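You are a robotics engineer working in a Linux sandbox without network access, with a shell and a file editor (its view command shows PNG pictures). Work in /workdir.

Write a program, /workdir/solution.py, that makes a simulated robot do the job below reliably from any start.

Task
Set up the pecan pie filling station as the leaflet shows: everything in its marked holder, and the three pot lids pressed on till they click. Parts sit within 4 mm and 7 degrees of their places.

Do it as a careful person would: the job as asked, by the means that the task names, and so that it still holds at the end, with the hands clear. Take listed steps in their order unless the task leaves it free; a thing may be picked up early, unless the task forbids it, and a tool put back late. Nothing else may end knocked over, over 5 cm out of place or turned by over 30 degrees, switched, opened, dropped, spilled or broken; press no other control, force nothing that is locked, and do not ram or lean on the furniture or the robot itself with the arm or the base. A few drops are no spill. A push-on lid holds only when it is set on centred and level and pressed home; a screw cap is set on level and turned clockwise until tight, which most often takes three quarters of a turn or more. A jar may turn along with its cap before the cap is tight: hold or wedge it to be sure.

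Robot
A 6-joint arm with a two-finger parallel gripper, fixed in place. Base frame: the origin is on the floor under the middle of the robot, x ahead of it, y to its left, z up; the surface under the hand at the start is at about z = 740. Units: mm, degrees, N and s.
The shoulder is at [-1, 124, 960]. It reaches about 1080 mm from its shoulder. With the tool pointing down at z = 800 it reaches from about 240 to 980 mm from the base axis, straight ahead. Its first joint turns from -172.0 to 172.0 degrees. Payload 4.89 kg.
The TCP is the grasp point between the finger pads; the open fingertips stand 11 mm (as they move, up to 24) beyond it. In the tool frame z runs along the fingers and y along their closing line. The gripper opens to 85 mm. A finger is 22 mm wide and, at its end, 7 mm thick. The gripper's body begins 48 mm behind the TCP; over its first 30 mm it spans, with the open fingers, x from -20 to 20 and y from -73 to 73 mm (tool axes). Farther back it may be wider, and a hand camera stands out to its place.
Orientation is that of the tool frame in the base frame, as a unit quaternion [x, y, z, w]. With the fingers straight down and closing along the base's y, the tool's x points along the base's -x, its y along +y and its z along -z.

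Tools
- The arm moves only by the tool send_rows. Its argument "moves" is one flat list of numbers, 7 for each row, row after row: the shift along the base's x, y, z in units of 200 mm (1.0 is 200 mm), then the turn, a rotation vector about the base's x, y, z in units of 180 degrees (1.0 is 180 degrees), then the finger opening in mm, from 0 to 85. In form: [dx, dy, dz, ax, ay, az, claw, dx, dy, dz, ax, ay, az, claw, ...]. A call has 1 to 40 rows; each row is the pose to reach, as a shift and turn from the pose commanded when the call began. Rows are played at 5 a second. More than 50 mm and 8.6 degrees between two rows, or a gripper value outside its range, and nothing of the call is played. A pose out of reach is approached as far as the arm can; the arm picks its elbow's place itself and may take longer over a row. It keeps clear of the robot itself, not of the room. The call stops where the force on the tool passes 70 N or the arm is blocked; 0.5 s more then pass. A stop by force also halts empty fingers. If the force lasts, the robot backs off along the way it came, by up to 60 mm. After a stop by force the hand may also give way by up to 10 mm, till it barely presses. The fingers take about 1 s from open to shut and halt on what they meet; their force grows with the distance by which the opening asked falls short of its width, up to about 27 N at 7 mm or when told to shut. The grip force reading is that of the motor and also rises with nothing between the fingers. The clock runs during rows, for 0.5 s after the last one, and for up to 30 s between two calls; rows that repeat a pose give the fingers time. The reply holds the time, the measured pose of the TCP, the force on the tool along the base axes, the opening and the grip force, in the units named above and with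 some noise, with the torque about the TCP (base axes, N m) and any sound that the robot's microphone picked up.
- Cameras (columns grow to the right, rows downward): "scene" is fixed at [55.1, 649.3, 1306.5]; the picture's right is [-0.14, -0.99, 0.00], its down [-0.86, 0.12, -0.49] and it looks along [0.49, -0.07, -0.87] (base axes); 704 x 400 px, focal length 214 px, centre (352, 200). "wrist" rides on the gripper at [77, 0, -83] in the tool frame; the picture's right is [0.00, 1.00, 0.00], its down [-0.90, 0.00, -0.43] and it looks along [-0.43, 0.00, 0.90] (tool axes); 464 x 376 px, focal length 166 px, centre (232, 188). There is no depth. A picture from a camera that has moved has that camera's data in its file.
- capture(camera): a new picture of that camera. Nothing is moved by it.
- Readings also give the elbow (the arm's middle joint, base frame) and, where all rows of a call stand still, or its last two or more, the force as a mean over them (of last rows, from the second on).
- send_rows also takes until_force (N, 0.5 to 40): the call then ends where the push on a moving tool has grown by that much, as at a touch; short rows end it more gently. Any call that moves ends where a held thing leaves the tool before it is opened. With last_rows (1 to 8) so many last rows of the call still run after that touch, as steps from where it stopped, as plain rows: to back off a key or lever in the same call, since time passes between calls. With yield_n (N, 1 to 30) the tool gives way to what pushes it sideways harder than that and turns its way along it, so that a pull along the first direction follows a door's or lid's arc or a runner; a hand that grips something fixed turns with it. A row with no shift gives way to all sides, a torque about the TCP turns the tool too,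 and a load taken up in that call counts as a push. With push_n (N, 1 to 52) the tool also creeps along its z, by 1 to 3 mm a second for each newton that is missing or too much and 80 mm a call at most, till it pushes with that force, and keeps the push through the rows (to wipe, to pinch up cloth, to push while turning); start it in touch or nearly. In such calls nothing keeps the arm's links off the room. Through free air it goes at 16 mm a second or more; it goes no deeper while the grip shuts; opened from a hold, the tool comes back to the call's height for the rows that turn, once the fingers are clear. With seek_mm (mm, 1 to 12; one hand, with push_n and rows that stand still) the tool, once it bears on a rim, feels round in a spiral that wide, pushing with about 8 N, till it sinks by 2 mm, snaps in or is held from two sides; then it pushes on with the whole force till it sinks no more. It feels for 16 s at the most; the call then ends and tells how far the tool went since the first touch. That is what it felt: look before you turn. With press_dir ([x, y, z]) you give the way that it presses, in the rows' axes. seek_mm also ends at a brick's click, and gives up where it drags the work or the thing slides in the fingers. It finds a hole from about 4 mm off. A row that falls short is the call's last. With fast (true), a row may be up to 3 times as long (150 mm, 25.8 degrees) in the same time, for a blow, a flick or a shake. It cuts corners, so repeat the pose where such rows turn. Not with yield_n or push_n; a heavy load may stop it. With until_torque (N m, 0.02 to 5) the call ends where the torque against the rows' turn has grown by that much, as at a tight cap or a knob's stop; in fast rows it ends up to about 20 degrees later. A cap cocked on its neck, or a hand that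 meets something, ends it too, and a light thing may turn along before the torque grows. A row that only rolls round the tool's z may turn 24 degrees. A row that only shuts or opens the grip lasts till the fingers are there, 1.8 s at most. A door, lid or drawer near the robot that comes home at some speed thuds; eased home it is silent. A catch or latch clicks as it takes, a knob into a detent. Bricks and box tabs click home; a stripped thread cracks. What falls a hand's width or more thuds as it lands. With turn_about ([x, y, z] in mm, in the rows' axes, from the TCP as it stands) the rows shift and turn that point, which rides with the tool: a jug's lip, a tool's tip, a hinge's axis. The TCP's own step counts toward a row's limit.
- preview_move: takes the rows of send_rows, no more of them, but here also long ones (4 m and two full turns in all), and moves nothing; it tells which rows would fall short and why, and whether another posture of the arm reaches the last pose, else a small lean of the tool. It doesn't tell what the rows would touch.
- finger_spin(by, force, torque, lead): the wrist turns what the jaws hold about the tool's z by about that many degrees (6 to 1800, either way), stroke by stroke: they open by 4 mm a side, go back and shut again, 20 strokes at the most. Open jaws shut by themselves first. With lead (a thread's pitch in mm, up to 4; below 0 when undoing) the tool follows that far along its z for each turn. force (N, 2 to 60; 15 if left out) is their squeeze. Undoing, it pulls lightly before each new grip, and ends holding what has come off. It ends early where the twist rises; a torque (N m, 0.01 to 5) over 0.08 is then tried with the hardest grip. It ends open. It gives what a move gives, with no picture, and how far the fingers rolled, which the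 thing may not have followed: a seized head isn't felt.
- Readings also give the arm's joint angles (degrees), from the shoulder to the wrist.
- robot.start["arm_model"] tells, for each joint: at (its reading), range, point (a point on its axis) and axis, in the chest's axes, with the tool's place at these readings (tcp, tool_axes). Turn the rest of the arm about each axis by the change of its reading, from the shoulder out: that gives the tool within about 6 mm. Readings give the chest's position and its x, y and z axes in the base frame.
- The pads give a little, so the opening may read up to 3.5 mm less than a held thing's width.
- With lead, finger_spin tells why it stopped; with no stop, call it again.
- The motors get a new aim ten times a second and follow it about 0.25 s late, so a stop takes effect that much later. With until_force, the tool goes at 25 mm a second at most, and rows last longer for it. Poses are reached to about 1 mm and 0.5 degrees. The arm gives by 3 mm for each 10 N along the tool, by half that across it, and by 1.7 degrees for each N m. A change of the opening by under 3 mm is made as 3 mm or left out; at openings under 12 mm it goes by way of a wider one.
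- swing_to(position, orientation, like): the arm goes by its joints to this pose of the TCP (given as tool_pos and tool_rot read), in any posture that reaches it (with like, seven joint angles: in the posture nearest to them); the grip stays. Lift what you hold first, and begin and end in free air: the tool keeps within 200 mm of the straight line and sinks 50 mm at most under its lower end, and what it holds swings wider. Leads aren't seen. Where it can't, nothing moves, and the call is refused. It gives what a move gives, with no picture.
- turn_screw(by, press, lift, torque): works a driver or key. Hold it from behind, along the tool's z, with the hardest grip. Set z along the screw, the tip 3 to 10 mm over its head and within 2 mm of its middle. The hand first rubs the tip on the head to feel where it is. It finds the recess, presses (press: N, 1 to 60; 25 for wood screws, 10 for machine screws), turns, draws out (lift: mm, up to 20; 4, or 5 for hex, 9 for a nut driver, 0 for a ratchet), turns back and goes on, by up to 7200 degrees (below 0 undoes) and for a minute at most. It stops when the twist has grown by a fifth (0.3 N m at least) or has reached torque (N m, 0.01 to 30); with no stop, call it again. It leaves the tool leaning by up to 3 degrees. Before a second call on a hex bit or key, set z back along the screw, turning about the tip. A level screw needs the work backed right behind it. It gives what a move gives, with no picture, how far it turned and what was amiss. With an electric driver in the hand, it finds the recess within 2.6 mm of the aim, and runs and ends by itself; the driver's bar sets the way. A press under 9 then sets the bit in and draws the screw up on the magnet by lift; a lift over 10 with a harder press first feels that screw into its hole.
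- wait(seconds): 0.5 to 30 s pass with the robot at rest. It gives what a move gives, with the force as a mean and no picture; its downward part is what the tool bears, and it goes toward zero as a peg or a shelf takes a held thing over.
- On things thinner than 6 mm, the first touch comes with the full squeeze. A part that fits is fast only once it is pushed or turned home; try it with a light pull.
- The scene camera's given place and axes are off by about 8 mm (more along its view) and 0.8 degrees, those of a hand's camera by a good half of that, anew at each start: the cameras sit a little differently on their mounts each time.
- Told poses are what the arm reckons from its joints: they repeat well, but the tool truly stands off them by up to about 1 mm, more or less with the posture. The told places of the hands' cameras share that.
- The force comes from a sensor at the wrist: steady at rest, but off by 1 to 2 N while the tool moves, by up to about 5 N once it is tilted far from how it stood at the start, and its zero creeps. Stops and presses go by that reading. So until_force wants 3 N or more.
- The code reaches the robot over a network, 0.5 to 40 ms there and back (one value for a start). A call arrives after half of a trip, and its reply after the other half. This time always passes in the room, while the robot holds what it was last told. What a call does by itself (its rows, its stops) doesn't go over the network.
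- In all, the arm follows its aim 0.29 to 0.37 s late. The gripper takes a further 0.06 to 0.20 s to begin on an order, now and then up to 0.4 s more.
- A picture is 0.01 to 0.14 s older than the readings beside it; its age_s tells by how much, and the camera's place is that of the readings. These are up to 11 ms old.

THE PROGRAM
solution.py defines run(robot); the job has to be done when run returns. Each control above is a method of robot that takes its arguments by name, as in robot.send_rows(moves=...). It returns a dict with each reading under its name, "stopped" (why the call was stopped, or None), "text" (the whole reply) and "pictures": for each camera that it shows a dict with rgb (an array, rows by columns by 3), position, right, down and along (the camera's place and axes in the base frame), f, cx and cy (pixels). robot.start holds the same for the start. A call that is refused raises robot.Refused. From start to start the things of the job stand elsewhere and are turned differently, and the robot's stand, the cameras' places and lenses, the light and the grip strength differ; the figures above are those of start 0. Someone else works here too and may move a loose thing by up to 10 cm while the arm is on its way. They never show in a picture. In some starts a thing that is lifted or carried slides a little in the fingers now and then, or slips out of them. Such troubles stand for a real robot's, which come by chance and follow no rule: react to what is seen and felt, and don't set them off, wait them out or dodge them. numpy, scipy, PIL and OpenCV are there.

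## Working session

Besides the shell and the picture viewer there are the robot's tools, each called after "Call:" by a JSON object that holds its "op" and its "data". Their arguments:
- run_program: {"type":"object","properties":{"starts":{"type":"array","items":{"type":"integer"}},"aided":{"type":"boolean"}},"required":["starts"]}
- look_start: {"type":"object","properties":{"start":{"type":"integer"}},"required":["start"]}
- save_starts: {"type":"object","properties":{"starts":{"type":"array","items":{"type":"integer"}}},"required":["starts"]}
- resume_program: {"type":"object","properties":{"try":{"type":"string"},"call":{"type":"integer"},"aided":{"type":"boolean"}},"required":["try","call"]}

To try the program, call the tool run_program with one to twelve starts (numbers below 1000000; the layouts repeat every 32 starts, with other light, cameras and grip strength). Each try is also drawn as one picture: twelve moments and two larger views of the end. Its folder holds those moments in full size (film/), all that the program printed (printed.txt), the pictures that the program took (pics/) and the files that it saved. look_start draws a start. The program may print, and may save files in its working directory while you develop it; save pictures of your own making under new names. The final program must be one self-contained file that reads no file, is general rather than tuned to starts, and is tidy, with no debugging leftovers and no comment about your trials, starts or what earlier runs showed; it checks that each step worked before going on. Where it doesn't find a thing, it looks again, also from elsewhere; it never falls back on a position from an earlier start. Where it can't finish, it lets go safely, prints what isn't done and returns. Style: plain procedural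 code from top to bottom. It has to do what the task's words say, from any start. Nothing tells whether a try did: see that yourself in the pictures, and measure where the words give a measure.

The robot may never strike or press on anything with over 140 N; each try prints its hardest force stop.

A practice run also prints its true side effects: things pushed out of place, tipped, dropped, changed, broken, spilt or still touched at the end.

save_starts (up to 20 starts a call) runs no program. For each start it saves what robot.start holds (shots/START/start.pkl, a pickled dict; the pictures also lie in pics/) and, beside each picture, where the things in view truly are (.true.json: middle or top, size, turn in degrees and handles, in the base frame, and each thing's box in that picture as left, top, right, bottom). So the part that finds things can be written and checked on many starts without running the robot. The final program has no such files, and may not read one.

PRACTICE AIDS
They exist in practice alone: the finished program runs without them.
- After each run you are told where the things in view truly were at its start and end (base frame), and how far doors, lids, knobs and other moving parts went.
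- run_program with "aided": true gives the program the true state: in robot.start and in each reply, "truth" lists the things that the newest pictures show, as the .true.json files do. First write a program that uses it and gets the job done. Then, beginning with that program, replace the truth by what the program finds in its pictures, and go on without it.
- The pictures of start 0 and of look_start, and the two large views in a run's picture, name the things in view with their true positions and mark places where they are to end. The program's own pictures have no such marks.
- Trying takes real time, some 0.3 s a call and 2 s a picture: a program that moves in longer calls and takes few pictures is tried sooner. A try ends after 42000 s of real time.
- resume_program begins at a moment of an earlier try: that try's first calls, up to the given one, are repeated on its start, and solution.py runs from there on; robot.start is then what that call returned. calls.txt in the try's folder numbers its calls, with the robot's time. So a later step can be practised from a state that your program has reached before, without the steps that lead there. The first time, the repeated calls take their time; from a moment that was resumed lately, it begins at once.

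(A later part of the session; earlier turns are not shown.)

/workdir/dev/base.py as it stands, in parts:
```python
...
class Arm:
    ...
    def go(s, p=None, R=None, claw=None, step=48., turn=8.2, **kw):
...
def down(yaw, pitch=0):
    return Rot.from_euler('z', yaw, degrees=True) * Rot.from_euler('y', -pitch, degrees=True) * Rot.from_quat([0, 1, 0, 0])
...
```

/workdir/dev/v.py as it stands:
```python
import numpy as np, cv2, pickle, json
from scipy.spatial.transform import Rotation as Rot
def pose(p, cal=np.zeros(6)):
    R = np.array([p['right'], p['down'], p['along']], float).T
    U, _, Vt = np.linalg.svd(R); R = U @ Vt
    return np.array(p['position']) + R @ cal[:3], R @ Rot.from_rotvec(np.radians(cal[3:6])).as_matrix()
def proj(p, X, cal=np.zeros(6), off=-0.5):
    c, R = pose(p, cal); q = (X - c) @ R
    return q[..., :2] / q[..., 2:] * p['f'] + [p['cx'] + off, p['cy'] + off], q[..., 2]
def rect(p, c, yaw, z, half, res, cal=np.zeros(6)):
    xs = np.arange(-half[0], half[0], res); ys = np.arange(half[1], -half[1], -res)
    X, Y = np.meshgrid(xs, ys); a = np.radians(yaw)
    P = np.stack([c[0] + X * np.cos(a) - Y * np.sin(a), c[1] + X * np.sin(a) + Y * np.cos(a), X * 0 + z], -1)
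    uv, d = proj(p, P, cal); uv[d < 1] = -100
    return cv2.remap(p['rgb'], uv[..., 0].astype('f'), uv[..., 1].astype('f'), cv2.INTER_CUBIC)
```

View /workdir/view/a.png

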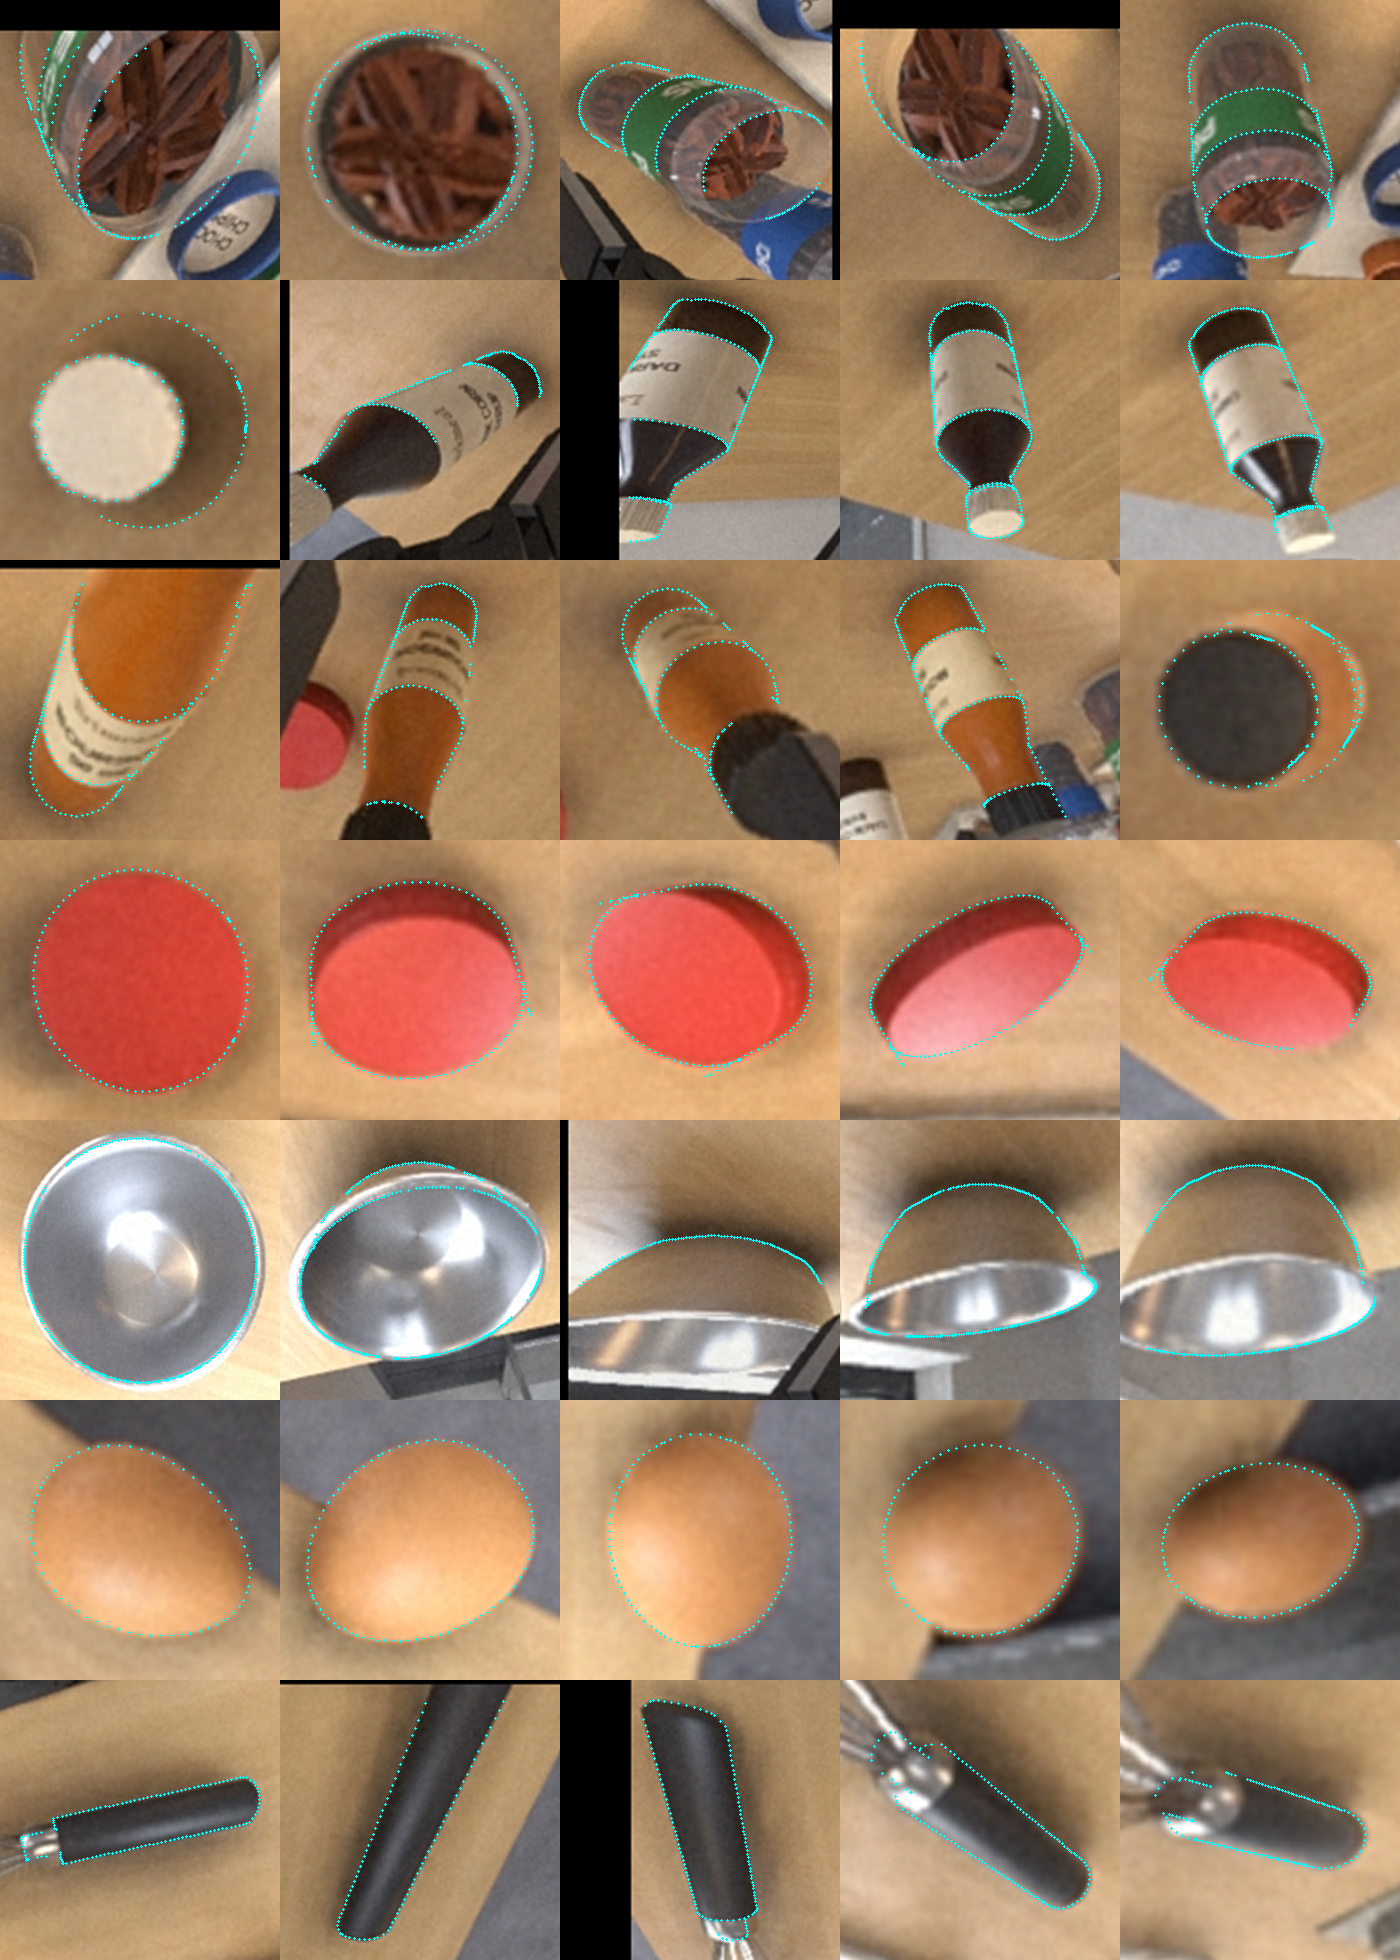

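```bash
cd /workdir && cat dev/base.py > solution.py; cat >> solution.py <<'E'
def run(robot):
    a = Arm(robot); log = []
    def snap(cam, tag):
        q = robot.capture(camera=cam); log.append((tag, dict(a.last, pictures=q['pictures'])))
    s = robot.start['pictures']['scene']; print({k: v for k, v in s.items() if k != 'rgb'})
    a.go([520, -48, 1000], down(0))
    a.go([560, 60, 860], down(0, -20))
    for o in (85, 70, 55, 43, 30, 21, 5, 0):
        a.go(claw=o); a.last = robot.wait(seconds=1); print(o, a.last['opening'], a.last['grip_force']); snap('wrist', 'open')
    a.go([520, -48, 1000], down(0), 85)
    al = np.array(s['along']); az = np.degrees(np.arctan2(al[1], al[0])); el = np.degrees(np.arcsin(-al[2]))
    c = np.array(s['position']) + al * 330
    for roll in (0, 90):
        R = down(az, -el) * Rot.from_euler('z', roll, degrees=True)
        a.go(c + R.apply([0, 0, 110]), R, 85); robot.wait(seconds=1); print(a.last['text']); snap('scene', 'hand')
        a.go(claw=43); robot.wait(seconds=1); snap('scene', 'hand')
        a.go(claw=0); robot.wait(seconds=1); snap('scene', 'hand')
    print(robot.preview_move(moves=[3,0,0,0,0,0,50]))
    print(robot.preview_move(moves=[0.1,0,0,0,0,0,50]))
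    a.go([480, 120, 950], down(0), 85)
    for o in (85, 55, 30, 0):
        a.go([480, 120, 775], down(0), o); robot.wait(seconds=1)
        r = a.go([480, 120, 735], step=5, until_force=5); print(o, r['text'])
        r = robot.wait(seconds=1); print(r['tool_pos'], r['wrist_force'])
        r = a.go([480, 120, 800]); print(r['tool_pos'])
    pickle.dump(log, open('log.pkl', 'wb'))
E
cat > dev/kin.py <<'E'
import numpy as np, pickle
from scipy.spatial.transform import Rotation as Rot
def ik(p,R):
    tz=R[:,2]; W=p-242*tz-[60,0,960]; q1=np.arctan2(W[1],W[0])-np.arcsin(133.3/np.hypot(W[0],W[1]))
    er=np.array([np.cos(q1),np.sin(q1),0]); et=np.array([-er[1],er[0],0]); q6=np.arccos(tz@et)
    b=np.arctan2(-tz@er,-tz[2]); w=np.cos(b)*er-np.sin(b)*np.array([0,0,1]); k=W-99.7*w; x,z=k@er,k[2]
    q4=np.arccos(np.clip((x*x+z*z-425**2-392.2**2)/(2*425*392.2),-1,1)); q2=np.arctan2(x,z)-np.arctan2(392.2*np.sin(q4),425+392.2*np.cos(q4))
    q7=np.arctan2(R[:,0]@np.cross(tz,-w),R[:,0]@-w)
    return np.degrees([q1,q2,0,q4,q2+q4-b,q6,q7])
if __name__=='__main__':
    for t,r in pickle.load(open('runs/006_start20/log.pkl','rb'))[::4]:
        print((ik(np.array(r['tool_pos']),Rot.from_quat(r['tool_rot']).as_matrix())-r['joint angles']).round(1))
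E
python3 dev/kin.py
```

```text
[ 0.1  0.   0.  -0.   0.2  0.1  0.1]
[ 0.   0.1  0.  -0.1 -0.  -0.   0. ]
[-0.   0.1  0.  -0.1 -0.2 -0.   0. ]
[ 0.1  0.1  0.  -0.1 -0.2 -0.  -0. ]
[ 0.1  0.   0.  -0.1 -0.1  0.1  0.1]
[ 0.   0.1  0.   0.   0.2 -0.   0.1]
[ 0.1  0.1  0.  -0.1 -0.1 -0.1  0. ]
[ 0.1  0.1  0.  -0.1 -0.1 -0.1 -0.1]
[ 0.1  0.   0.  -0.   0.  -0.   0.1]
[ 0.1  0.1  0.   0.   0.2 -0.1  0.1]
[ 0.  0.  0.  0. -0. -0.  0.]
[ 0.1  0.   0.  -0.1 -0.1 -0.1  0.1]
```

Call:
{"op": "run_program", "data": {"starts": [20]}}

```text
start 20: the program ran to its end; ended at 79 s after 68 calls; force stops 0; side effects: none; picture: runs/007_start20/film.png
truly, at the start (base frame, mm): filling station tray middle [620.0, -48.0, 763.0], turned -90.0 degrees; small mixing bowl middle [684.0, 395.0, 778.0], turned -161.0 degrees; brown egg middle [353.0, 391.0, 759.0], turned -171.0 degrees; brown egg middle [409.0, 532.0, 759.0], turned 169.0 degrees; brown egg middle [565.0, 185.0, 760.0], turned -52.0 degrees; sugar pot middle [399.0, -469.0, 782.0], turned 139.0 degrees; pecan pot middle [589.0, -330.0, 782.0], turned 21.0 degrees; chocolate chip pot middle [689.0, -334.0, 782.0], turned 2.0 degrees; corn syrup bottle middle [670.0, -500.0, 807.0], turned -41.0 degrees; bourbon bottle middle [497.0, -490.0, 796.0], turned 14.0 degrees; short whisk middle [405.0, -23.0, 759.0], turned -94.0 degrees; pot lid middle [425.0, -205.0, 747.0], turned -69.0 degrees; pot lid middle [473.0, -589.0, 747.0], turned 164.0 degrees; pot lid middle [429.0, -380.0, 747.0], turned -174.0 degrees; egg flat middle [445.0, 300.0, 749.0], turned -90.0 degrees; leaflet middle [883.0, -145.0, 873.0], turned -84.0 degrees
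truly, at the end (base frame, mm): filling station tray middle [620.0, -48.0, 763.0], turned -90.0 degrees; small mixing bowl middle [684.0, 395.0, 778.0], turned -161.0 degrees; brown egg middle [353.0, 391.0, 759.0], turned -171.0 degrees; brown egg middle [409.0, 532.0, 759.0], turned 169.0 degrees; brown egg middle [565.0, 185.0, 760.0], turned -52.0 degrees; sugar pot middle [399.0, -469.0, 782.0], turned 139.0 degrees; pecan pot middle [589.0, -330.0, 782.0], turned 21.0 degrees; chocolate chip pot middle [689.0, -334.0, 782.0], turned 2.0 degrees; corn syrup bottle middle [670.0, -500.0, 807.0], turned -41.0 degrees; bourbon bottle middle [497.0, -490.0, 796.0], turned 14.0 degrees; short whisk middle [405.0, -23.0, 759.0], turned -94.0 degrees; pot lid middle [425.0, -205.0, 747.0], turned -69.0 degrees; pot lid middle [473.0, -589.0, 747.0], turned 164.0 degrees; pot lid middle [429.0, -380.0, 747.0], turned -174.0 degrees; egg flat middle [445.0, 300.0, 749.0], turned -90.0 degrees
tures': {}}
85 time: 55.4
tool_pos: [479.6, 119.8, 750.8]
tool_rot: [0.0, 1.0, 0.0, 0.0]
wrist_force: [0.2, 0.0, 1.5]
ft_torque: [-0.01, 0.02, 0.0]
opening: 85.2
grip_force: 0.3
joint angles: [-1.9, 22.3, 0.0, 134.5, 156.8, 90.0, -2.0]
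elbow: [220.9, 1.9, 1353.0]
joints allow a turn about the tool's z of: [170.0, -170.0]
chest position: [-0.1, -0.1, 959.9]
chest axes: [[1.0, 0.0, 0.0], [0.0, 1.0, 0.0], [0.0, 0.0, 1.0]]
stopped in row 7: the force on the tool changed by as much as was asked; the commanded pose now lies on the row's line, as far along as the tool got
[479.6, 119.8, 750.8] [-0.2, -0.3, 1.0]
[479.8, 119.8, 800.2]
55 time: 62.6
tool_pos: [480.3, 119.9, 760.1]
tool_rot: [0.0, 1.0, 0.0, 0.0]
wrist_force: [-0.3, -0.1, 2.1]
ft_torque: [0.04, -0.02, 0.0]
opening: 55.2
grip_force: 0.2
joint angles: [-1.9, 20.8, 0.0, 134.3, 155.1, 90.0, -1.9]
elbow: [210.9, 2.0, 1357.0]
joints allow a turn about the tool's z of: [170.0, -170.0]
chest position: [-0.1, -0.1, 959.9]
chest axes: [[1.0, 0.0, 0.0], [0.0, 1.0, 0.0], [0.0, 0.0, 1.0]]
stopped in row 5: the force on the tool changed by as much as was asked; the commanded pose now lies on the row's line, as far along as the tool got
[480.3, 119.9, 760.1] [0.5, 0.0, 0.7]
[479.9, 119.9, 799.6]
30 time: 69.5
tool_pos: [479.9, 120.6, 763.5]
tool_rot: [0.0, 1.0, 0.0, 0.0]
wrist_force: [0.0, -0.3, 1.7]
ft_torque: [0.06, -0.05, 0.0]
opening: 30.4
grip_force: 0.2
joint angles: [-1.8, 20.1, 0.0, 134.2, 154.4, 90.0, -1.8]
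elbow: [205.8, 2.0, 1359.0]
joints allow a turn about the tool's z of: [170.0, -170.0]
chest position: [-0.1, -0.1, 959.9]
chest axes: [[1.0, 0.0, 0.0], [0.0, 1.0, 0.0], [0.0, 0.0, 1.0]]
stopped in row 4: the force on the tool changed by as much as was asked; the commanded pose now lies on the row's line, as far along as the tool got
[479.8, 120.6, 763.5] [-0.2, -0.4, 1.0]
[479.6, 119.3, 799.7]
0 time: 76.4
tool_pos: [479.9, 119.0, 764.1]
tool_rot: [0.0, 1.0, 0.0, 0.0]
wrist_force: [0.2, 0.4, 2.6]
ft_torque: [-0.03, 0.02, 0.01]
opening: 0.0
grip_force: 27.4
joint angles: [-2.0, 20.0, 0.0, 134.3, 154.4, 90.0, -2.0]
elbow: [205.9, 2.1, 1359.1]
joints allow a turn about the tool's z of: [170.0, -170.0]
chest position: [-0.1, -0.1, 959.9]
chest axes: [[1.0, 0.0, 0.0], [0.0, 1.0, 0.0], [0.0, 0.0, 1.0]]
stopped in row 5: the force on the tool changed by as much as was asked; the commanded pose now lies on the row's line, as far along as the tool got
[479.8, 119.0, 764.1] [0.1, -0.2, 0.8]
[480.2, 120.4, 799.2]
```

```bash
cd /workdir && grep -v -E "^(chest|elbow|joint|ft_|grip_|opening|wrist_|time|tool_)" runs/007_start20/printed.txt | head -20 | cut -c1-700; python3 - <<'E'
import sys; sys.path.insert(0,'dev')
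from v import *
L=pickle.load(open('runs/007_start20/log.pkl','rb')); cal=np.load('dev/tray2.npy')[:6]
ims=[]
for t,r in L:
    if t!='hand': continue
    p=r['pictures']['scene']; R=Rot.from_quat(r['tool_rot']).as_matrix(); C,A=pose(p); k=0 if abs(R[:,0]@A[:,2])<.5 else 1
    X,Z=np.meshgrid(np.arange(-130,130,.6),np.arange(-300,40,.6))
    uv,_=proj(p,np.array(r['tool_pos'])+X[...,None]*R[:,k]+Z[...,None]*R[:,2])
    im=cv2.remap(p['rgb'],uv[...,0].astype('f'),uv[...,1].astype('f'),cv2.INTER_CUBIC); im=(255*(im/255)**.6).astype('u1')
    for x in range(-120,121,20):
        for z in range(-300,41,20): cv2.circle(im,(int((x+130)/.6),int((z+300)/.6)),2 if x==0 or z%100==0 else 1,(255,0,0),-1)
    ims.append(im)
W=[]
def tip(o): return np.interp(o,[0,30,55,70,85],[24.2,23.5,20.2,16.5,11])
for t,r in L:
    if t!='open': continue
    p=r['pictures']['wrist']; R=Rot.from_quat(r['tool_rot']).as_matrix(); o=r['opening']; im=(255*(p['rgb']/255)**.6).astype('u1')
    for s in(-1,1):
        B=np.array([[x,s*(o/2+y),tip(o)-z] for x in(-11,11) for y in(0,7) for z in(0,37.5)]); uv=proj(p,r['tool_pos']+B@R.T,cal)[0]
        for u in uv: cv2.circle(im,tuple(np.round(u).astype(int)),1,(255,0,0),-1)
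    W.append(im[150:])
a=np.hstack([ims[0],ims[3],ims[4],ims[5]]); b=np.vstack([np.hstack(W[:4]),np.hstack(W[4:])])
cv2.imwrite('view/a.png',np.vstack([np.pad(a,((0,0),(0,b.shape[1]-a.shape[1]),(0,0))),b])[...,::-1])
E
```

```text
{'position': array([ 225.5, -497.3, 1307.2]), 'right': array([ 0.4495, -0.8933,  0.    ]), 'down': array([-0.7212, -0.3629, -0.59  ]), 'along': array([ 0.527 ,  0.2652, -0.8074]), 'f': 270.2, 'cx': 352.0, 'cy': 200.0, 'age_s': 0.021}
85 85.2 0.0
70 70.4 0.1
55 55.2 0.1
43 43.1 0.1
30 30.4 0.0
21 21.1 0.0
5 4.3 0.1
0 0.0 30.8
{'stopped': None, 'text': 'would fall short: row 1 (row 1: joint 3 at its end (1 is at the shoulder); short by 231.0 mm and 0.0 degrees; no clear posture reaches the last pose from here)', 'would fall short': 'row 1 (row 1: joint 3 at its end (1 is at the shoulder); short by 231.0 mm and 0.0 degrees; no clear posture reaches the last pose from here)', 'pictures': {}}
{'stopped': None, 'text': 'every row is in reach', 'every row is in reach': '', 'pictures': {}}
85 time: 55.4
stopped in row 7: the force on the tool changed by as much as was asked; the commanded pose now lies on the row's line, as far along as the tool got
[479.6, 119.8, 750.8] [-0.2, -0.3, 1.0]
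[479.8, 119.8, 800.2]
55 time: 62.6
stopped in row 5: the force on the tool changed by as much as was asked; the commanded pose now lies on the row's line, as far along as the tool got
[480.3, 119.9, 760.1] [0.5, 0.0, 0.7]
[479.9, 119.9, 799.6]
30 time: 69.5
```

View /workdir/view/a.png

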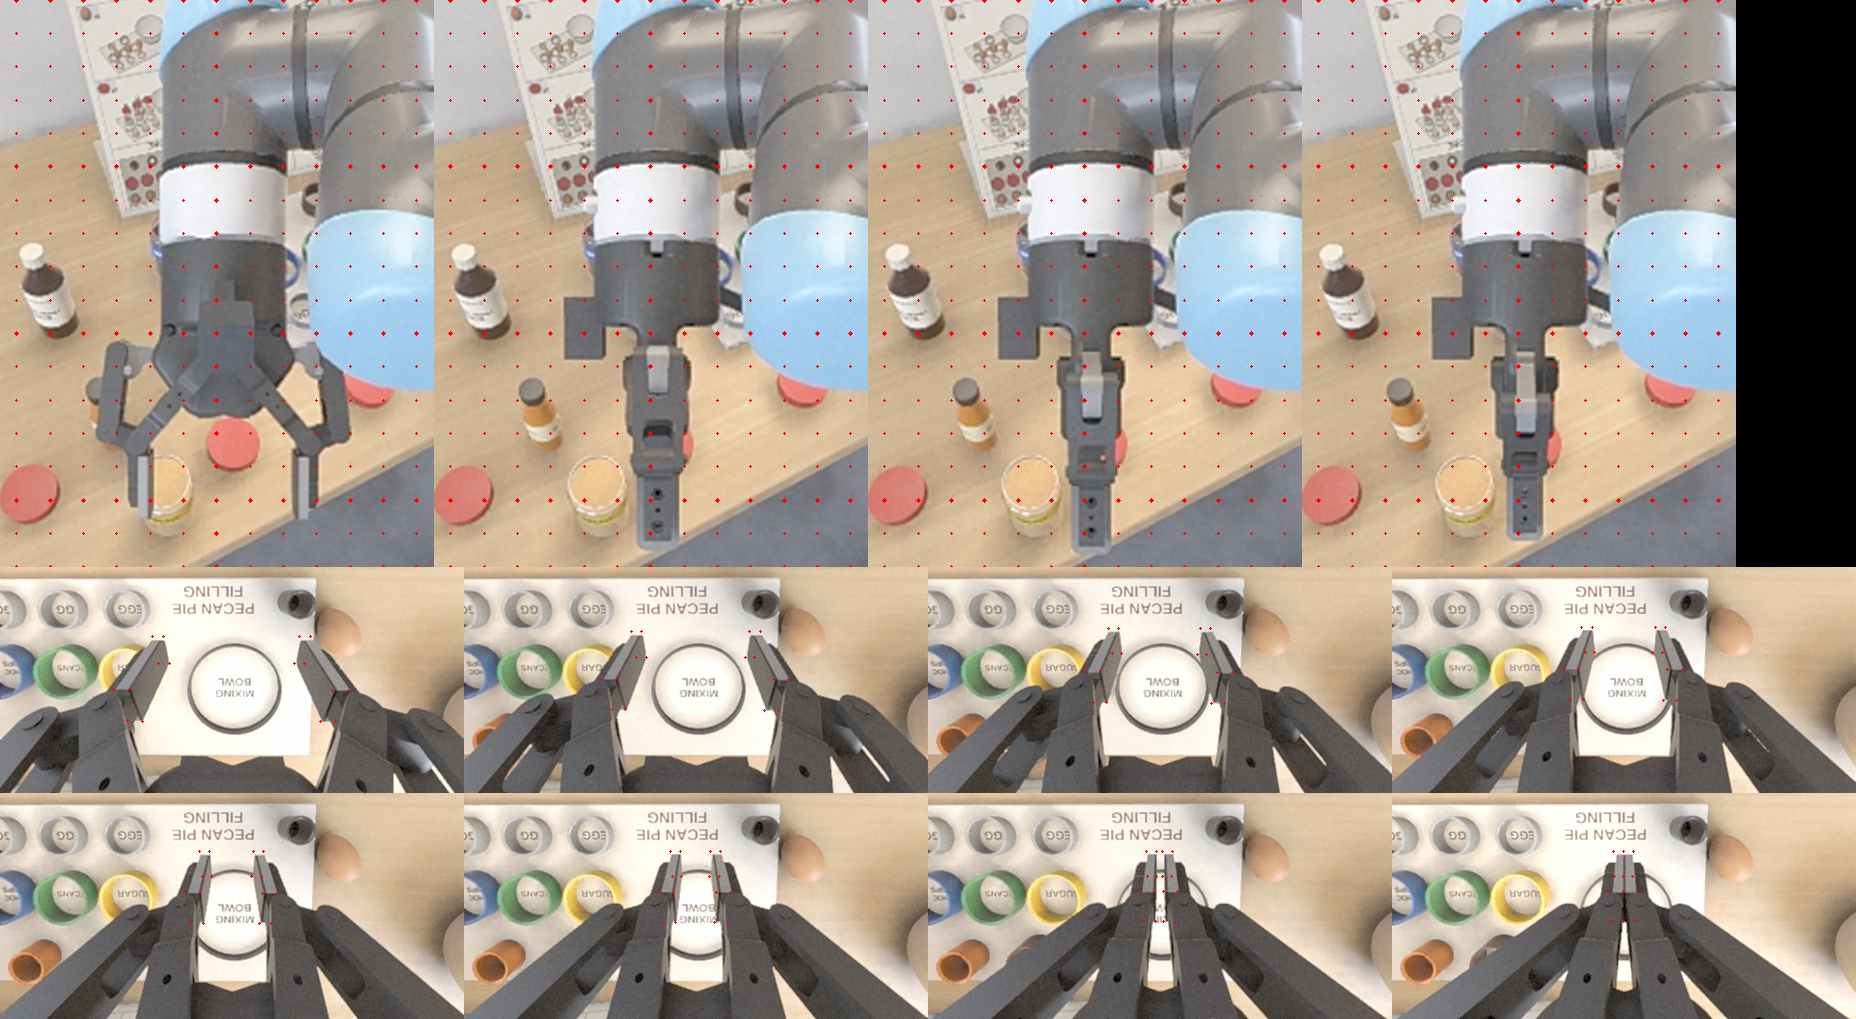

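```bash
cd /workdir && cat >> dev/base.py <<'E'
def tip(o): return np.interp(o, [0, 30, 43, 55, 70, 85], [24.2, 23.5, 22.2, 20.2, 16.5, 11])
Z = np.array([0, 0, 1.])
def unit(v): return np.array(v, float) / np.linalg.norm(v)
def frame(z, x):
    z = unit(z); x = unit(x - z * (z @ np.array(x, float))); return Rot.from_matrix(np.array([x, np.cross(z, x), z]).T)
def sph(az, t): az, t = np.radians([az, t]); return np.array([np.cos(az) * np.sin(t), np.sin(az) * np.sin(t), np.cos(t)])
def tray(x, y, z): a = np.radians(-89.51); return np.array([620.3 + x * np.cos(a) - y * np.sin(a), -46.7 + x * np.sin(a) + y * np.cos(a), 752 + z])
def show(tag, r): print(tag, r['tool_pos'], r['wrist_force'], r['ft_torque'], r['opening'], r['grip_force'], r['stopped'], {k: v for k, v in r.items() if 'sound' in k or 'hear' in k})
LOG = []
def snap(a, tag, name, cam='wrist'):
    q = a.r.capture(camera=cam); LOG.append((tag, dict(a.last, pictures=q['pictures'], truth=q.get('truth'))))
    print('   ', tag, [(x['centre'], x['tilt']) for x in q.get('truth', []) if name in x['name']]); pickle.dump(LOG, open('log.pkl', 'wb'))
def claw(a, o, t=.5):
    a.go(claw=o); a.last = a.r.wait(seconds=t); return a.last
E
cat dev/base.py > solution.py; cat >> solution.py <<'E'
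def run(robot):
    a = Arm(robot)
    s = robot.start['pictures']['scene']
    a.go([520, -48, 1000], down(0), 85)
    al = np.array(s['along']); az = np.degrees(np.arctan2(al[1], al[0])); el = np.degrees(np.arcsin(-al[2]))
    R = down(az, -el) * Rot.from_euler('z', -90, degrees=True)
    a.go(np.array(s['position']) + al * 330 + R.apply([0, 0, 110]), R, 85); snap(a, 'hand', 'xx', 'scene')
    a.go([520, -48, 900], down(0), 0)
    for k in range(6):
        print('rep', a.go([520, -48, 900 - 3 * k])['tool_pos'])
    for k in range(6):
        print('side', a.go([520 + .4 * k, -48, 885])['tool_pos'])
    for k in range(3): print('still', a.go()['tool_pos'])
    for name, x, y in (('egg', 95, -80 - 22.5), ('floor', 95, -80), ('pot', 95, -5 - 30), ('syrup', 50, 78 - 26.5), ('tube', -178, -88)):
        a.go(tray(x, y, 80), down(0), 0); a.go(tray(x, y, 65 if name == 'tube' else 50))
        r = a.go(tray(x, y, 20), step=4, until_force=4); print(name, r['tool_pos'][2] - 24.2, r['wrist_force']); a.go(tray(x, y, 80))
    # bowl
    c = np.array([683.5, 394.5, 740]); u = unit([0, -1, 0]); t = np.radians(13)
    zt = -Z * np.cos(t) - u * np.sin(t); R = frame(zt, [-1, 0, 0]); p = c + u * 81.5 + Z * 76 + zt * 2
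    a.go(a.p + 80 * Z, claw=36); a.go(p - zt * 70, R, 36); snap(a, 'bowl pre', 'bowl'); show('down', a.go(p, step=20))
    show('grip', claw(a, 0, 1)); snap(a, 'bowl held', 'bowl'); show('lift', a.go(p + 50 * Z, step=20)); show('w', robot.wait(seconds=1)); snap(a, 'bowl up', 'bowl')
    q = p - c + tray(-110, 22, 0); a.go(q + 50 * Z); a.go(q + 15 * Z); snap(a, 'bowl hover', 'bowl')
    show('set', a.go(q - 10 * Z, step=4, until_force=5)); print(q); snap(a, 'bowl set', 'bowl'); show('open', claw(a, 30)); a.go(a.p - zt * 70); snap(a, 'bowl done', 'bowl')
    # eggs
    for (c, az, tl, th, paz), x in zip((([352.8, 391.5, 759.8], 101.3, 97.6, 45, 0), ([409, 533.3, 759.7], 81.7, 99.3, 45, 0), ([565.2, 185.5, 760.2], -161.7, 104.8, 20, 0)), (172, 95, 18)):
        d = sph(az, tl); h = sph(az, 90); c = np.array(c) - d * 3.5; t = np.radians(th)
        zt = -Z * np.cos(t) - h * np.sin(t)
        if th == 20: break
        R = frame(zt, Z); off = np.array([0, 0, tip(43) - 6]); p = c - R.apply(off)
        a.go([a.p[0], a.p[1], 900]); a.go([p[0], p[1], 900], down(az - 180), 60); a.go(p - zt * 60, R, 60); snap(a, 'egg pre', 'brown'); show('down', a.go(p, step=15))
        show('grip', claw(a, 38, 1)); snap(a, 'egg held', 'brown'); show('lift', a.go(p + 120 * Z, step=30)); snap(a, 'egg up', 'brown')
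        dl = R.inv().apply(d)
        R2 = Rot.from_rotvec(unit(np.cross(d, Z)) * np.arccos(d @ Z)) * R
        z2 = R2.apply(Z); R2 = Rot.from_euler('z', np.radians(paz + 90) - np.arctan2(z2[1], z2[0])) * R2
        print('place tool', R2.apply(Z), R2.apply([1, 0, 0]))
        q = tray(x, -80, 25) - R2.apply(off)
        a.go([q[0], q[1], 900], down(-90), ); a.go(q + 100 * Z, R2); a.go(q + 25 * Z); snap(a, 'egg hover', 'brown'); snap(a, 'egg hover', 'brown', 'scene')
        show('set', a.go(q - 4 * Z, step=4, until_force=4)); print(q); snap(a, 'egg set', 'brown'); show('open', claw(a, 55)); a.go(a.p + 60 * Z); snap(a, 'egg done', 'brown')
        a.go(a.p + 60 * Z); a.go(R=down(-90))
E
```

```text
(no output)
```

```bash
cd /workdir && python3 - <<'E'
s=open('solution.py').read()
s=s.replace("101.3, 97.6, 45, 0)","101.3, 97.6, 55, -60)").replace("81.7, 99.3, 45, 0)","81.7, 99.3, 55, -135)").replace("(172, 95, 18)","(172, 18, 95)")
s=s.replace("a.go([q[0], q[1], 900], down(-90), ); a.go(q + 100 * Z, R2)","a.go([q[0], q[1], 900], down(-90), ); a.go(R=down(-90 + np.sign(paz + 90) * -60)); print(a.last['joint angles']); a.go(q + 120 * Z, R2); print(a.last['joint angles'])")
open('solution.py','w').write(s)
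E
python3 - <<'E'
import sys; sys.path.insert(0,'/workdir/dev')
from base import *; from kin import ik
for c,az,tl,th,paz,x in (([352.8, 391.5, 759.8], 101.3, 97.6, 55, -60,172), ([409, 533.3, 759.7], 81.7, 99.3, 55, -135,18)):
    d = sph(az, tl); h = sph(az, 90); t=np.radians(th); zt = -Z * np.cos(t) - h * np.sin(t); R = frame(zt, Z)
    R2 = Rot.from_rotvec(unit(np.cross(d, Z)) * np.arccos(d @ Z)) * R
    z2 = R2.apply(Z); R2 = Rot.from_euler('z', np.radians(paz + 90) - np.arctan2(z2[1], z2[0])) * R2
    print(ik(np.array(c),R.as_matrix()).round(), ik(tray(x,-80,30),R2.as_matrix()).round())
E
```

```text
[ 55.  44.   0.  95.  95. 127. -31.] [-59.  30.   0. 132. 163.  47. -88.]
[ 53.  66.   0.  47.  62. 113. -17.] [-13.  40.   0. 141. 221. 112.  24.]
```

```bash
cd /workdir && python3 - <<'E'
s=open('solution.py').read()
s=s.replace("down(az - 180), 60)","down(az), 60)").replace("a.go([q[0], q[1], 900], down(-90), ); a.go(R=down(-90 + np.sign(paz + 90) * -60));","a.go([q[0], q[1], 900], down(paz + 90));").replace("a.go(R=down(-90))","a.go(R=down(0))")
open('solution.py','w').write(s)
E
```

```text
(no output)
```

Call:
{"op": "run_program", "data": {"starts": [20], "aided": true}}

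```text
start 20: the program ran to its end; ended at 123 s after 104 calls; force stops 1, the hardest at 70 N; side effects: none; picture: runs/008_start20/film.png
truly, at the start (base frame, mm): filling station tray middle [620.0, -48.0, 763.0], turned -90.0 degrees; small mixing bowl middle [684.0, 395.0, 778.0], turned -161.0 degrees; brown egg middle [353.0, 391.0, 759.0], turned -171.0 degrees; brown egg middle [409.0, 532.0, 759.0], turned 169.0 degrees; brown egg middle [565.0, 185.0, 760.0], turned -52.0 degrees; sugar pot middle [399.0, -469.0, 782.0], turned 139.0 degrees; pecan pot middle [589.0, -330.0, 782.0], turned 21.0 degrees; chocolate chip pot middle [689.0, -334.0, 782.0], turned 2.0 degrees; corn syrup bottle middle [670.0, -500.0, 807.0], turned -41.0 degrees; bourbon bottle middle [497.0, -490.0, 796.0], turned 14.0 degrees; short whisk middle [405.0, -23.0, 759.0], turned -94.0 degrees; pot lid middle [425.0, -205.0, 747.0], turned -69.0 degrees; pot lid middle [473.0, -589.0, 747.0], turned 164.0 degrees; pot lid middle [429.0, -380.0, 747.0], turned -174.0 degrees; egg flat middle [445.0, 300.0, 749.0], turned -90.0 degrees; leaflet middle [883.0, -145.0, 873.0], turned -84.0 degrees
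truly, at the end (base frame, mm): filling station tray middle [620.0, -48.0, 763.0], turned -90.0 degrees; small mixing bowl middle [641.0, 59.0, 789.0], turned -156.0 degrees; brown egg middle [544.0, -222.0, 779.0], turned 144.0 degrees; brown egg middle [541.0, -64.0, 779.0], turned 67.0 degrees; brown egg middle [565.0, 185.0, 760.0], turned -52.0 degrees; sugar pot middle [399.0, -469.0, 782.0], turned 139.0 degrees; pecan pot middle [589.0, -330.0, 782.0], turned 21.0 degrees; chocolate chip pot middle [689.0, -334.0, 782.0], turned 2.0 degrees; corn syrup bottle middle [670.0, -500.0, 807.0], turned -41.0 degrees; bourbon bottle middle [497.0, -490.0, 796.0], turned 14.0 degrees; short whisk middle [405.0, -23.0, 759.0], turned -94.0 degrees; pot lid middle [425.0, -205.0, 747.0], turned -69.0 degrees; pot lid middle [473.0, -589.0, 747.0], turned 164.0 degrees; pot lid middle [429.0, -380.0, 747.0], turned -174.0 degrees; leaflet middle [883.0, -145.0, 873.0], turned -84.0 degrees; egg flat middle [445.0, 300.0, 749.0], turned -90.0 degrees
06, 0.2] 42.5 21.9 None {}
    egg held [([353.0, 391.0, 759.0], 98), ([565.0, 185.0, 760.0], 104)]
lift [350.4, 401.3, 890.2] [-1.1, -1.7, -0.8] [0.13, -0.09, 0.16] 42.5 21.4 None {}
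    egg up [([353.0, 390.0, 879.0], 98), ([565.0, 185.0, 760.0], 104)]
place tool [ 0.58619178  0.33843798 -0.73609709] [-0.63747878 -0.36804854 -0.67687597]
[-40.3, 12.1, 0.0, 114.6, 127.2, 90.1, -70.5]
[-60.2, 9.2, 0.0, 129.2, 138.9, 47.4, -89.9]
    egg hover [([542.0, -219.0, 804.0], 1), ([565.0, 185.0, 760.0], 104)]
    egg hover [([542.0, -219.0, 804.0], 1), ([409.0, 532.0, 759.0], 98), ([565.0, 185.0, 760.0], 104)]
set [532.3, -224.5, 789.1] [-0.5, -0.2, 1.6] [0.01, 0.05, -0.01] 42.5 20.9 stopped in row 8: the force on the tool changed by as much as was asked; the commanded pose now lies on the row's line, as far along as the tool got {}
[ 532.27756417 -224.8605662   788.92477281]
    egg set [([542.0, -219.0, 780.0], 1), ([409.0, 532.0, 759.0], 98), ([565.0, 185.0, 760.0], 104)]
open [532.2, -224.5, 789.1] [-0.8, -0.6, 1.2] [-0.01, 0.01, 0.0] 55.2 0.2 None {}
    egg done [([544.0, -222.0, 779.0], 7), ([409.0, 532.0, 759.0], 98), ([565.0, 185.0, 760.0], 104)]
    egg pre [([409.0, 532.0, 759.0], 98), ([565.0, 185.0, 760.0], 104)]
down [410.1, 542.8, 769.3] [-0.4, -1.1, -0.5] [0.04, -0.01, 0.05] 60.5 0.0 None {}
grip [410.0, 542.7, 769.3] [-0.2, -0.6, 0.0] [0.07, 0.01, 0.02] 42.5 20.1 None {}
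    egg held [([409.0, 533.0, 759.0], 98), ([565.0, 185.0, 760.0], 104)]
lift [410.2, 542.9, 889.2] [-0.3, -1.5, -1.0] [0.09, -0.02, 0.01] 42.5 20.2 None {}
    egg up [([544.0, -222.0, 779.0], 7), ([409.0, 533.0, 879.0], 98), ([565.0, 185.0, 760.0], 104)]
place tool [ 0.49385418 -0.49385418 -0.71569273] [-0.50607119  0.50607119 -0.69841529]
[-23.3, 6.3, 0.0, 121.6, 128.0, 90.1, 21.9]
[-11.8, 12.5, 0.0, 142.9, 194.4, 112.7, 25.2]
    egg hover [([544.0, -222.0, 779.0], 7), ([540.0, -65.0, 805.0], 2), ([565.0, 185.0, 760.0], 104)]
    egg hover [([544.0, -222.0, 779.0], 7), ([540.0, -65.0, 805.0], 2)]
set [532.0, -57.2, 788.8] [-1.4, -1.9, 1.3] [0.3, -0.05, 0.22] 41.9 20.1 stopped in row 8: the force on the tool changed by as much as was asked; the commanded pose now lies on the row's line, as far along as the tool got {}
[532.4564239  -57.3830647  788.59422229]
    egg set [([544.0, -222.0, 779.0], 7), ([540.0, -65.0, 780.0], 2)]
open [532.0, -57.2, 788.9] [-1.4, -1.8, 0.8] [0.25, -0.08, 0.22] 55.2 0.0 None {}
    egg done [([544.0, -222.0, 779.0], 7), ([541.0, -64.0, 779.0], 6)]
```

```bash
cd /workdir && head -42 runs/008_start20/printed.txt | cut -c1-200; python3 - <<'E'
import pickle,cv2,numpy as np
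L=pickle.load(open('runs/008_start20/log.pkl','rb')); ims=[]
for t,r in L[:15]:
    p=list(r['pictures'].values())[0]; im=p['rgb']; im=im[:376,120:584].copy() if im.shape[1]>500 else im.copy(); cv2.putText(im,t,(3,14),0,.5,(0,255,255)); ims.append(im)
ims=[ims[i] for i in(0,1,2,3,4,5,6,7,8,10,12,13)]
cv2.imwrite('view/a.png',np.vstack([np.hstack(ims[i:i+4]) for i in(0,4,8)])[...,::-1])
E
```

```text
    hand []
rep [519.8, -47.7, 899.7]
rep [519.7, -47.9, 896.7]
rep [519.5, -47.7, 893.7]
rep [519.8, -47.8, 891.6]
rep [519.9, -47.9, 888.1]
rep [519.9, -47.9, 885.1]
side [519.9, -47.9, 885.0]
side [519.9, -47.9, 885.0]
side [521.3, -48.3, 885.1]
side [521.2, -48.3, 885.2]
side [521.2, -48.3, 885.1]
side [521.9, -47.7, 885.0]
still [521.9, -47.7, 885.0]
still [521.9, -47.7, 885.0]
still [521.9, -47.7, 885.0]
egg 764.8 [0.2, 0.0, 2.4]
floor 751.3 [-0.9, -0.2, 0.5]
pot 769.0 [0.2, -0.4, 0.7]
syrup 772.9 [-0.2, 0.2, 1.8]
tube 784.9 [-0.3, -0.4, 1.4]
    bowl pre [([684.0, 395.0, 778.0], 0)]
down [682.8, 313.4, 813.9] [0.3, -0.3, 0.5] [0.03, 0.03, 0.0] 36.0 0.1 None {}
grip [683.1, 313.9, 816.4] [0.2, 1.9, 4.7] [0.72, -0.02, -0.06] 4.7 35.4 None {}
    bowl held [([683.0, 394.0, 779.0], 1)]
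lift [683.0, 313.4, 863.8] [0.2, 0.9, -1.9] [-0.23, 0.01, -0.02] 4.3 35.1 None {}
w [683.2, 313.4, 863.9] [0.3, 0.7, -1.6] [-0.22, 0.03, -0.02] 4.3 34.9 None {}
    bowl up [([683.0, 392.0, 821.0], 5)]
    bowl hover [([641.0, 61.0, 798.0], 5)]
set [641.3, -17.9, 833.0] [-0.3, 0.4, 0.6] [0.0, -0.04, -0.04] 4.0 34.7 stopped in row 5: the force on the tool changed by as much as was asked; the commanded pose now lies on the row's line, as far a
[641.35847448 -17.56597629 826.05125987]
    bowl set [([640.0, 61.0, 791.0], 3)]
open [641.4, -17.9, 833.2] [-0.2, 0.2, 0.2] [-0.03, -0.03, -0.03] 30.1 0.1 None {}
    bowl done [([641.0, 59.0, 789.0], 0)]
    egg pre [([353.0, 391.0, 759.0], 98), ([409.0, 532.0, 759.0], 98), ([565.0, 185.0, 760.0], 104)]
down [350.6, 401.5, 769.8] [-1.4, -1.4, 0.2] [0.14, -0.08, 0.22] 60.1 0.1 None {}
grip [350.6, 401.5, 769.9] [-1.4, -1.5, 0.4] [0.18, -0.06, 0.2] 42.5 21.9 None {}
    egg held [([353.0, 391.0, 759.0], 98), ([565.0, 185.0, 760.0], 104)]
lift [350.4, 401.3, 890.2] [-1.1, -1.7, -0.8] [0.13, -0.09, 0.16] 42.5 21.4 None {}
    egg up [([353.0, 390.0, 879.0], 98), ([565.0, 185.0, 760.0], 104)]
place tool [ 0.58619178  0.33843798 -0.73609709] [-0.63747878 -0.36804854 -0.67687597]
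[-40.3, 12.1, 0.0, 114.6, 127.2, 90.1, -70.5]
```

View /workdir/view/a.png

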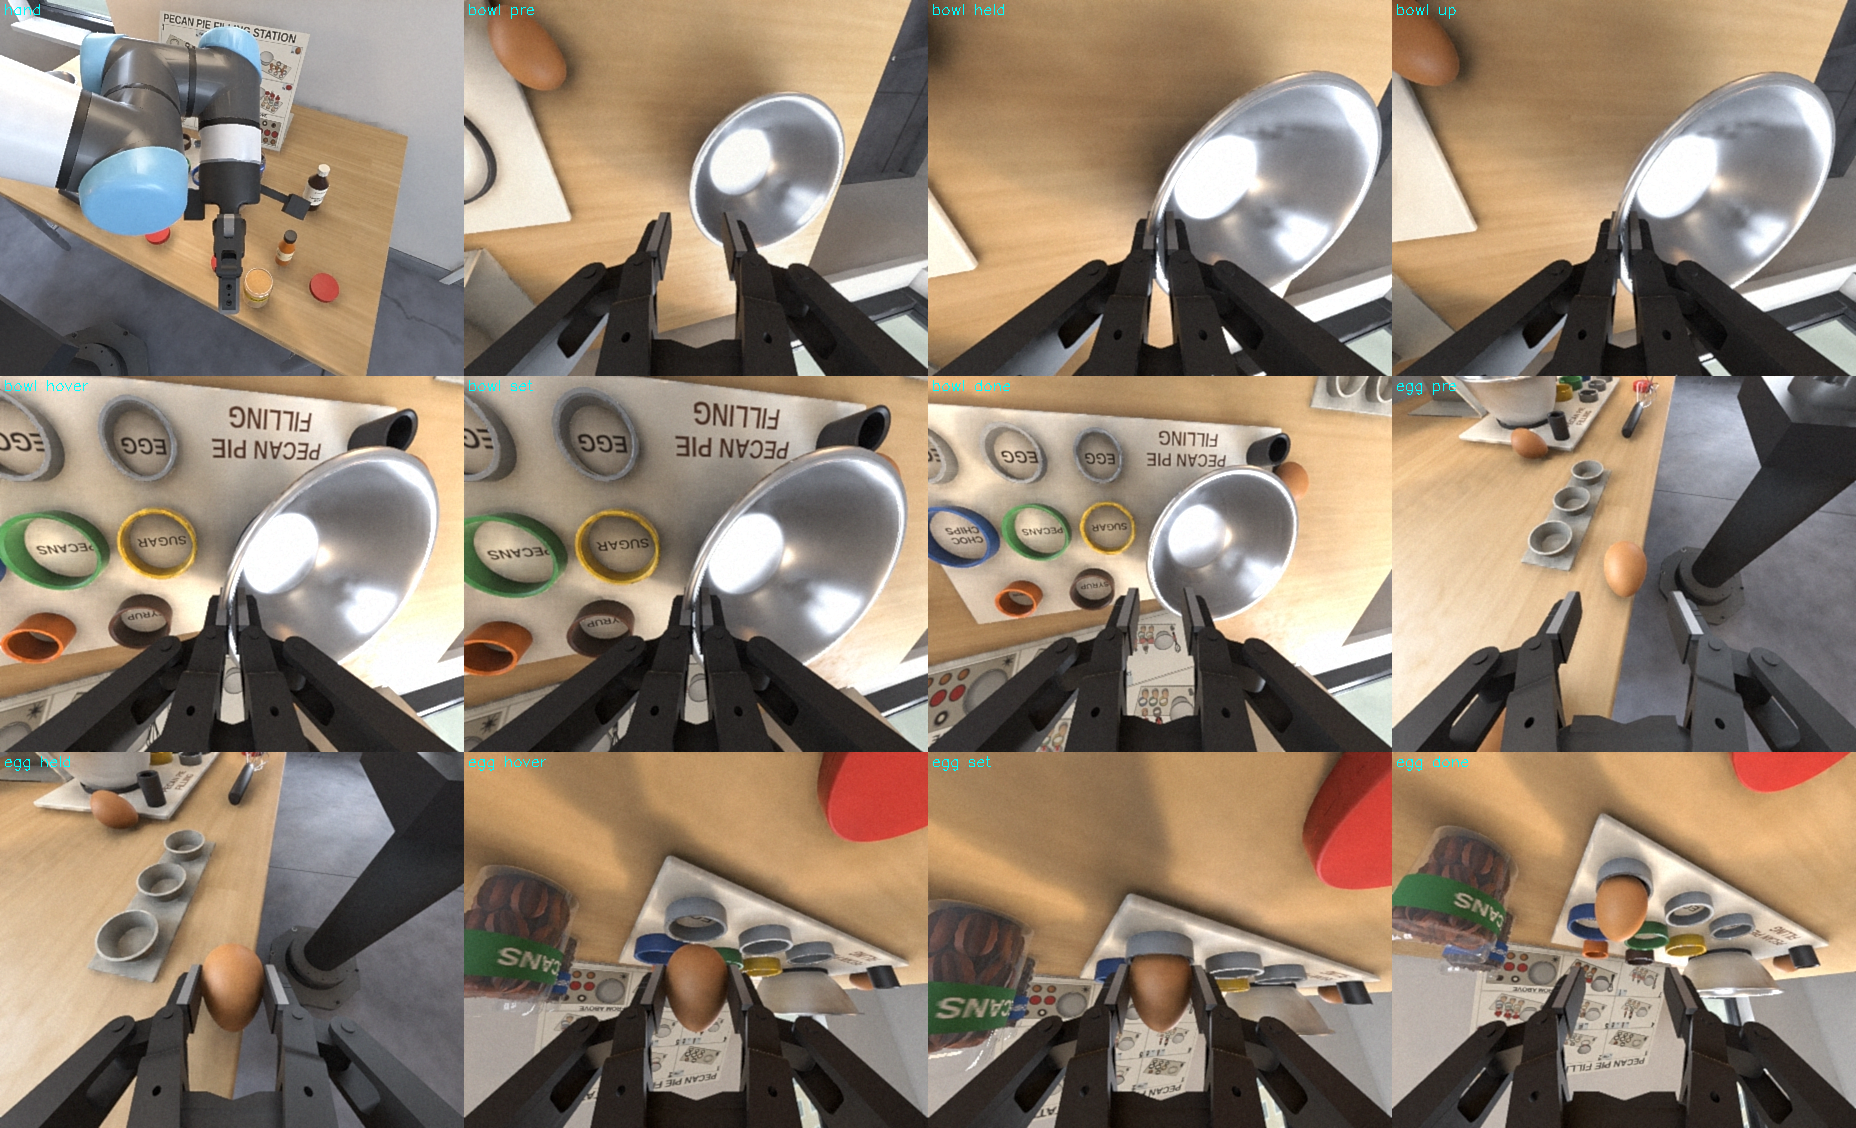

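```bash
cd /workdir && grep -n -i -v -E "send_rows$|capture$|wait$" runs/008_start20/calls.txt | head; sed -n 1,50p runs/008_start20/calls.txt | tr '\n' ';'; ls runs/008_start20/film; python3 - <<'E'
import sys; sys.path.insert(0,'dev')
from v import *
L=pickle.load(open('runs/008_start20/log.pkl','rb')); r=L[0][1]
p=r['pictures']['scene']; R=Rot.from_quat(r['tool_rot']).as_matrix()
X,Z=np.meshgrid(np.arange(-130,130,.4),np.arange(-200,40,.4))
uv,_=proj(p,np.array(r['tool_pos'])+X[...,None]*R[:,0]+Z[...,None]*R[:,2])
im=cv2.remap(p['rgb'],uv[...,0].astype('f'),uv[...,1].astype('f'),cv2.INTER_CUBIC); im=(255*(im/255)**.6).astype('u1')
for x in range(-120,121,20):
    for z in range(-200,41,20): cv2.circle(im,(int((x+130)/.4),int((z+200)/.4)),2 if x==0 or z%100==0 else 1,(255,0,0),-1)
cv2.imwrite('view/a.png',im[...,::-1])
E
```

```text
1 1.6 s send_rows;2 5.5 s send_rows;3 5.5 s capture;4 9.4 s send_rows;5 10.3 s send_rows;6 11.2 s send_rows;7 12.1 s send_rows;8 13.0 s send_rows;9 13.9 s send_rows;10 14.8 s send_rows;11 15.6 s send_rows;12 16.5 s send_rows;13 17.4 s send_rows;14 18.3 s send_rows;15 19.2 s send_rows;16 20.1 s send_rows;17 20.9 s send_rows;18 21.8 s send_rows;19 22.7 s send_rows;20 24.0 s send_rows;21 24.9 s send_rows;22 26.6 s send_rows;23 27.5 s send_rows;24 28.4 s send_rows;25 29.3 s send_rows;26 31.6 s send_rows;27 32.7 s send_rows;28 33.6 s send_rows;29 34.5 s send_rows;30 36.0 s send_rows;31 36.9 s send_rows;32 38.4 s send_rows;33 39.2 s send_rows;34 40.5 s send_rows;35 41.4 s send_rows;36 43.3 s send_rows;37 44.1 s send_rows;38 45.6 s send_rows;39 46.4 s send_rows;40 47.5 s send_rows;41 49.2 s send_rows;42 49.2 s capture;43 50.7 s send_rows;44 52.2 s send_rows;45 53.7 s wait;46 53.7 s capture;47 55.0 s send_rows;48 56.5 s wait;49 56.6 s capture;50 58.8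 s send_rows;00_0s.png
01_6s.png
02_17s.png
03_28s.png
04_38s.png
05_49s.png
06_69s.png
07_81s.png
08_90s.png
09_103s.png
10_114s.png
11_123s.png
```

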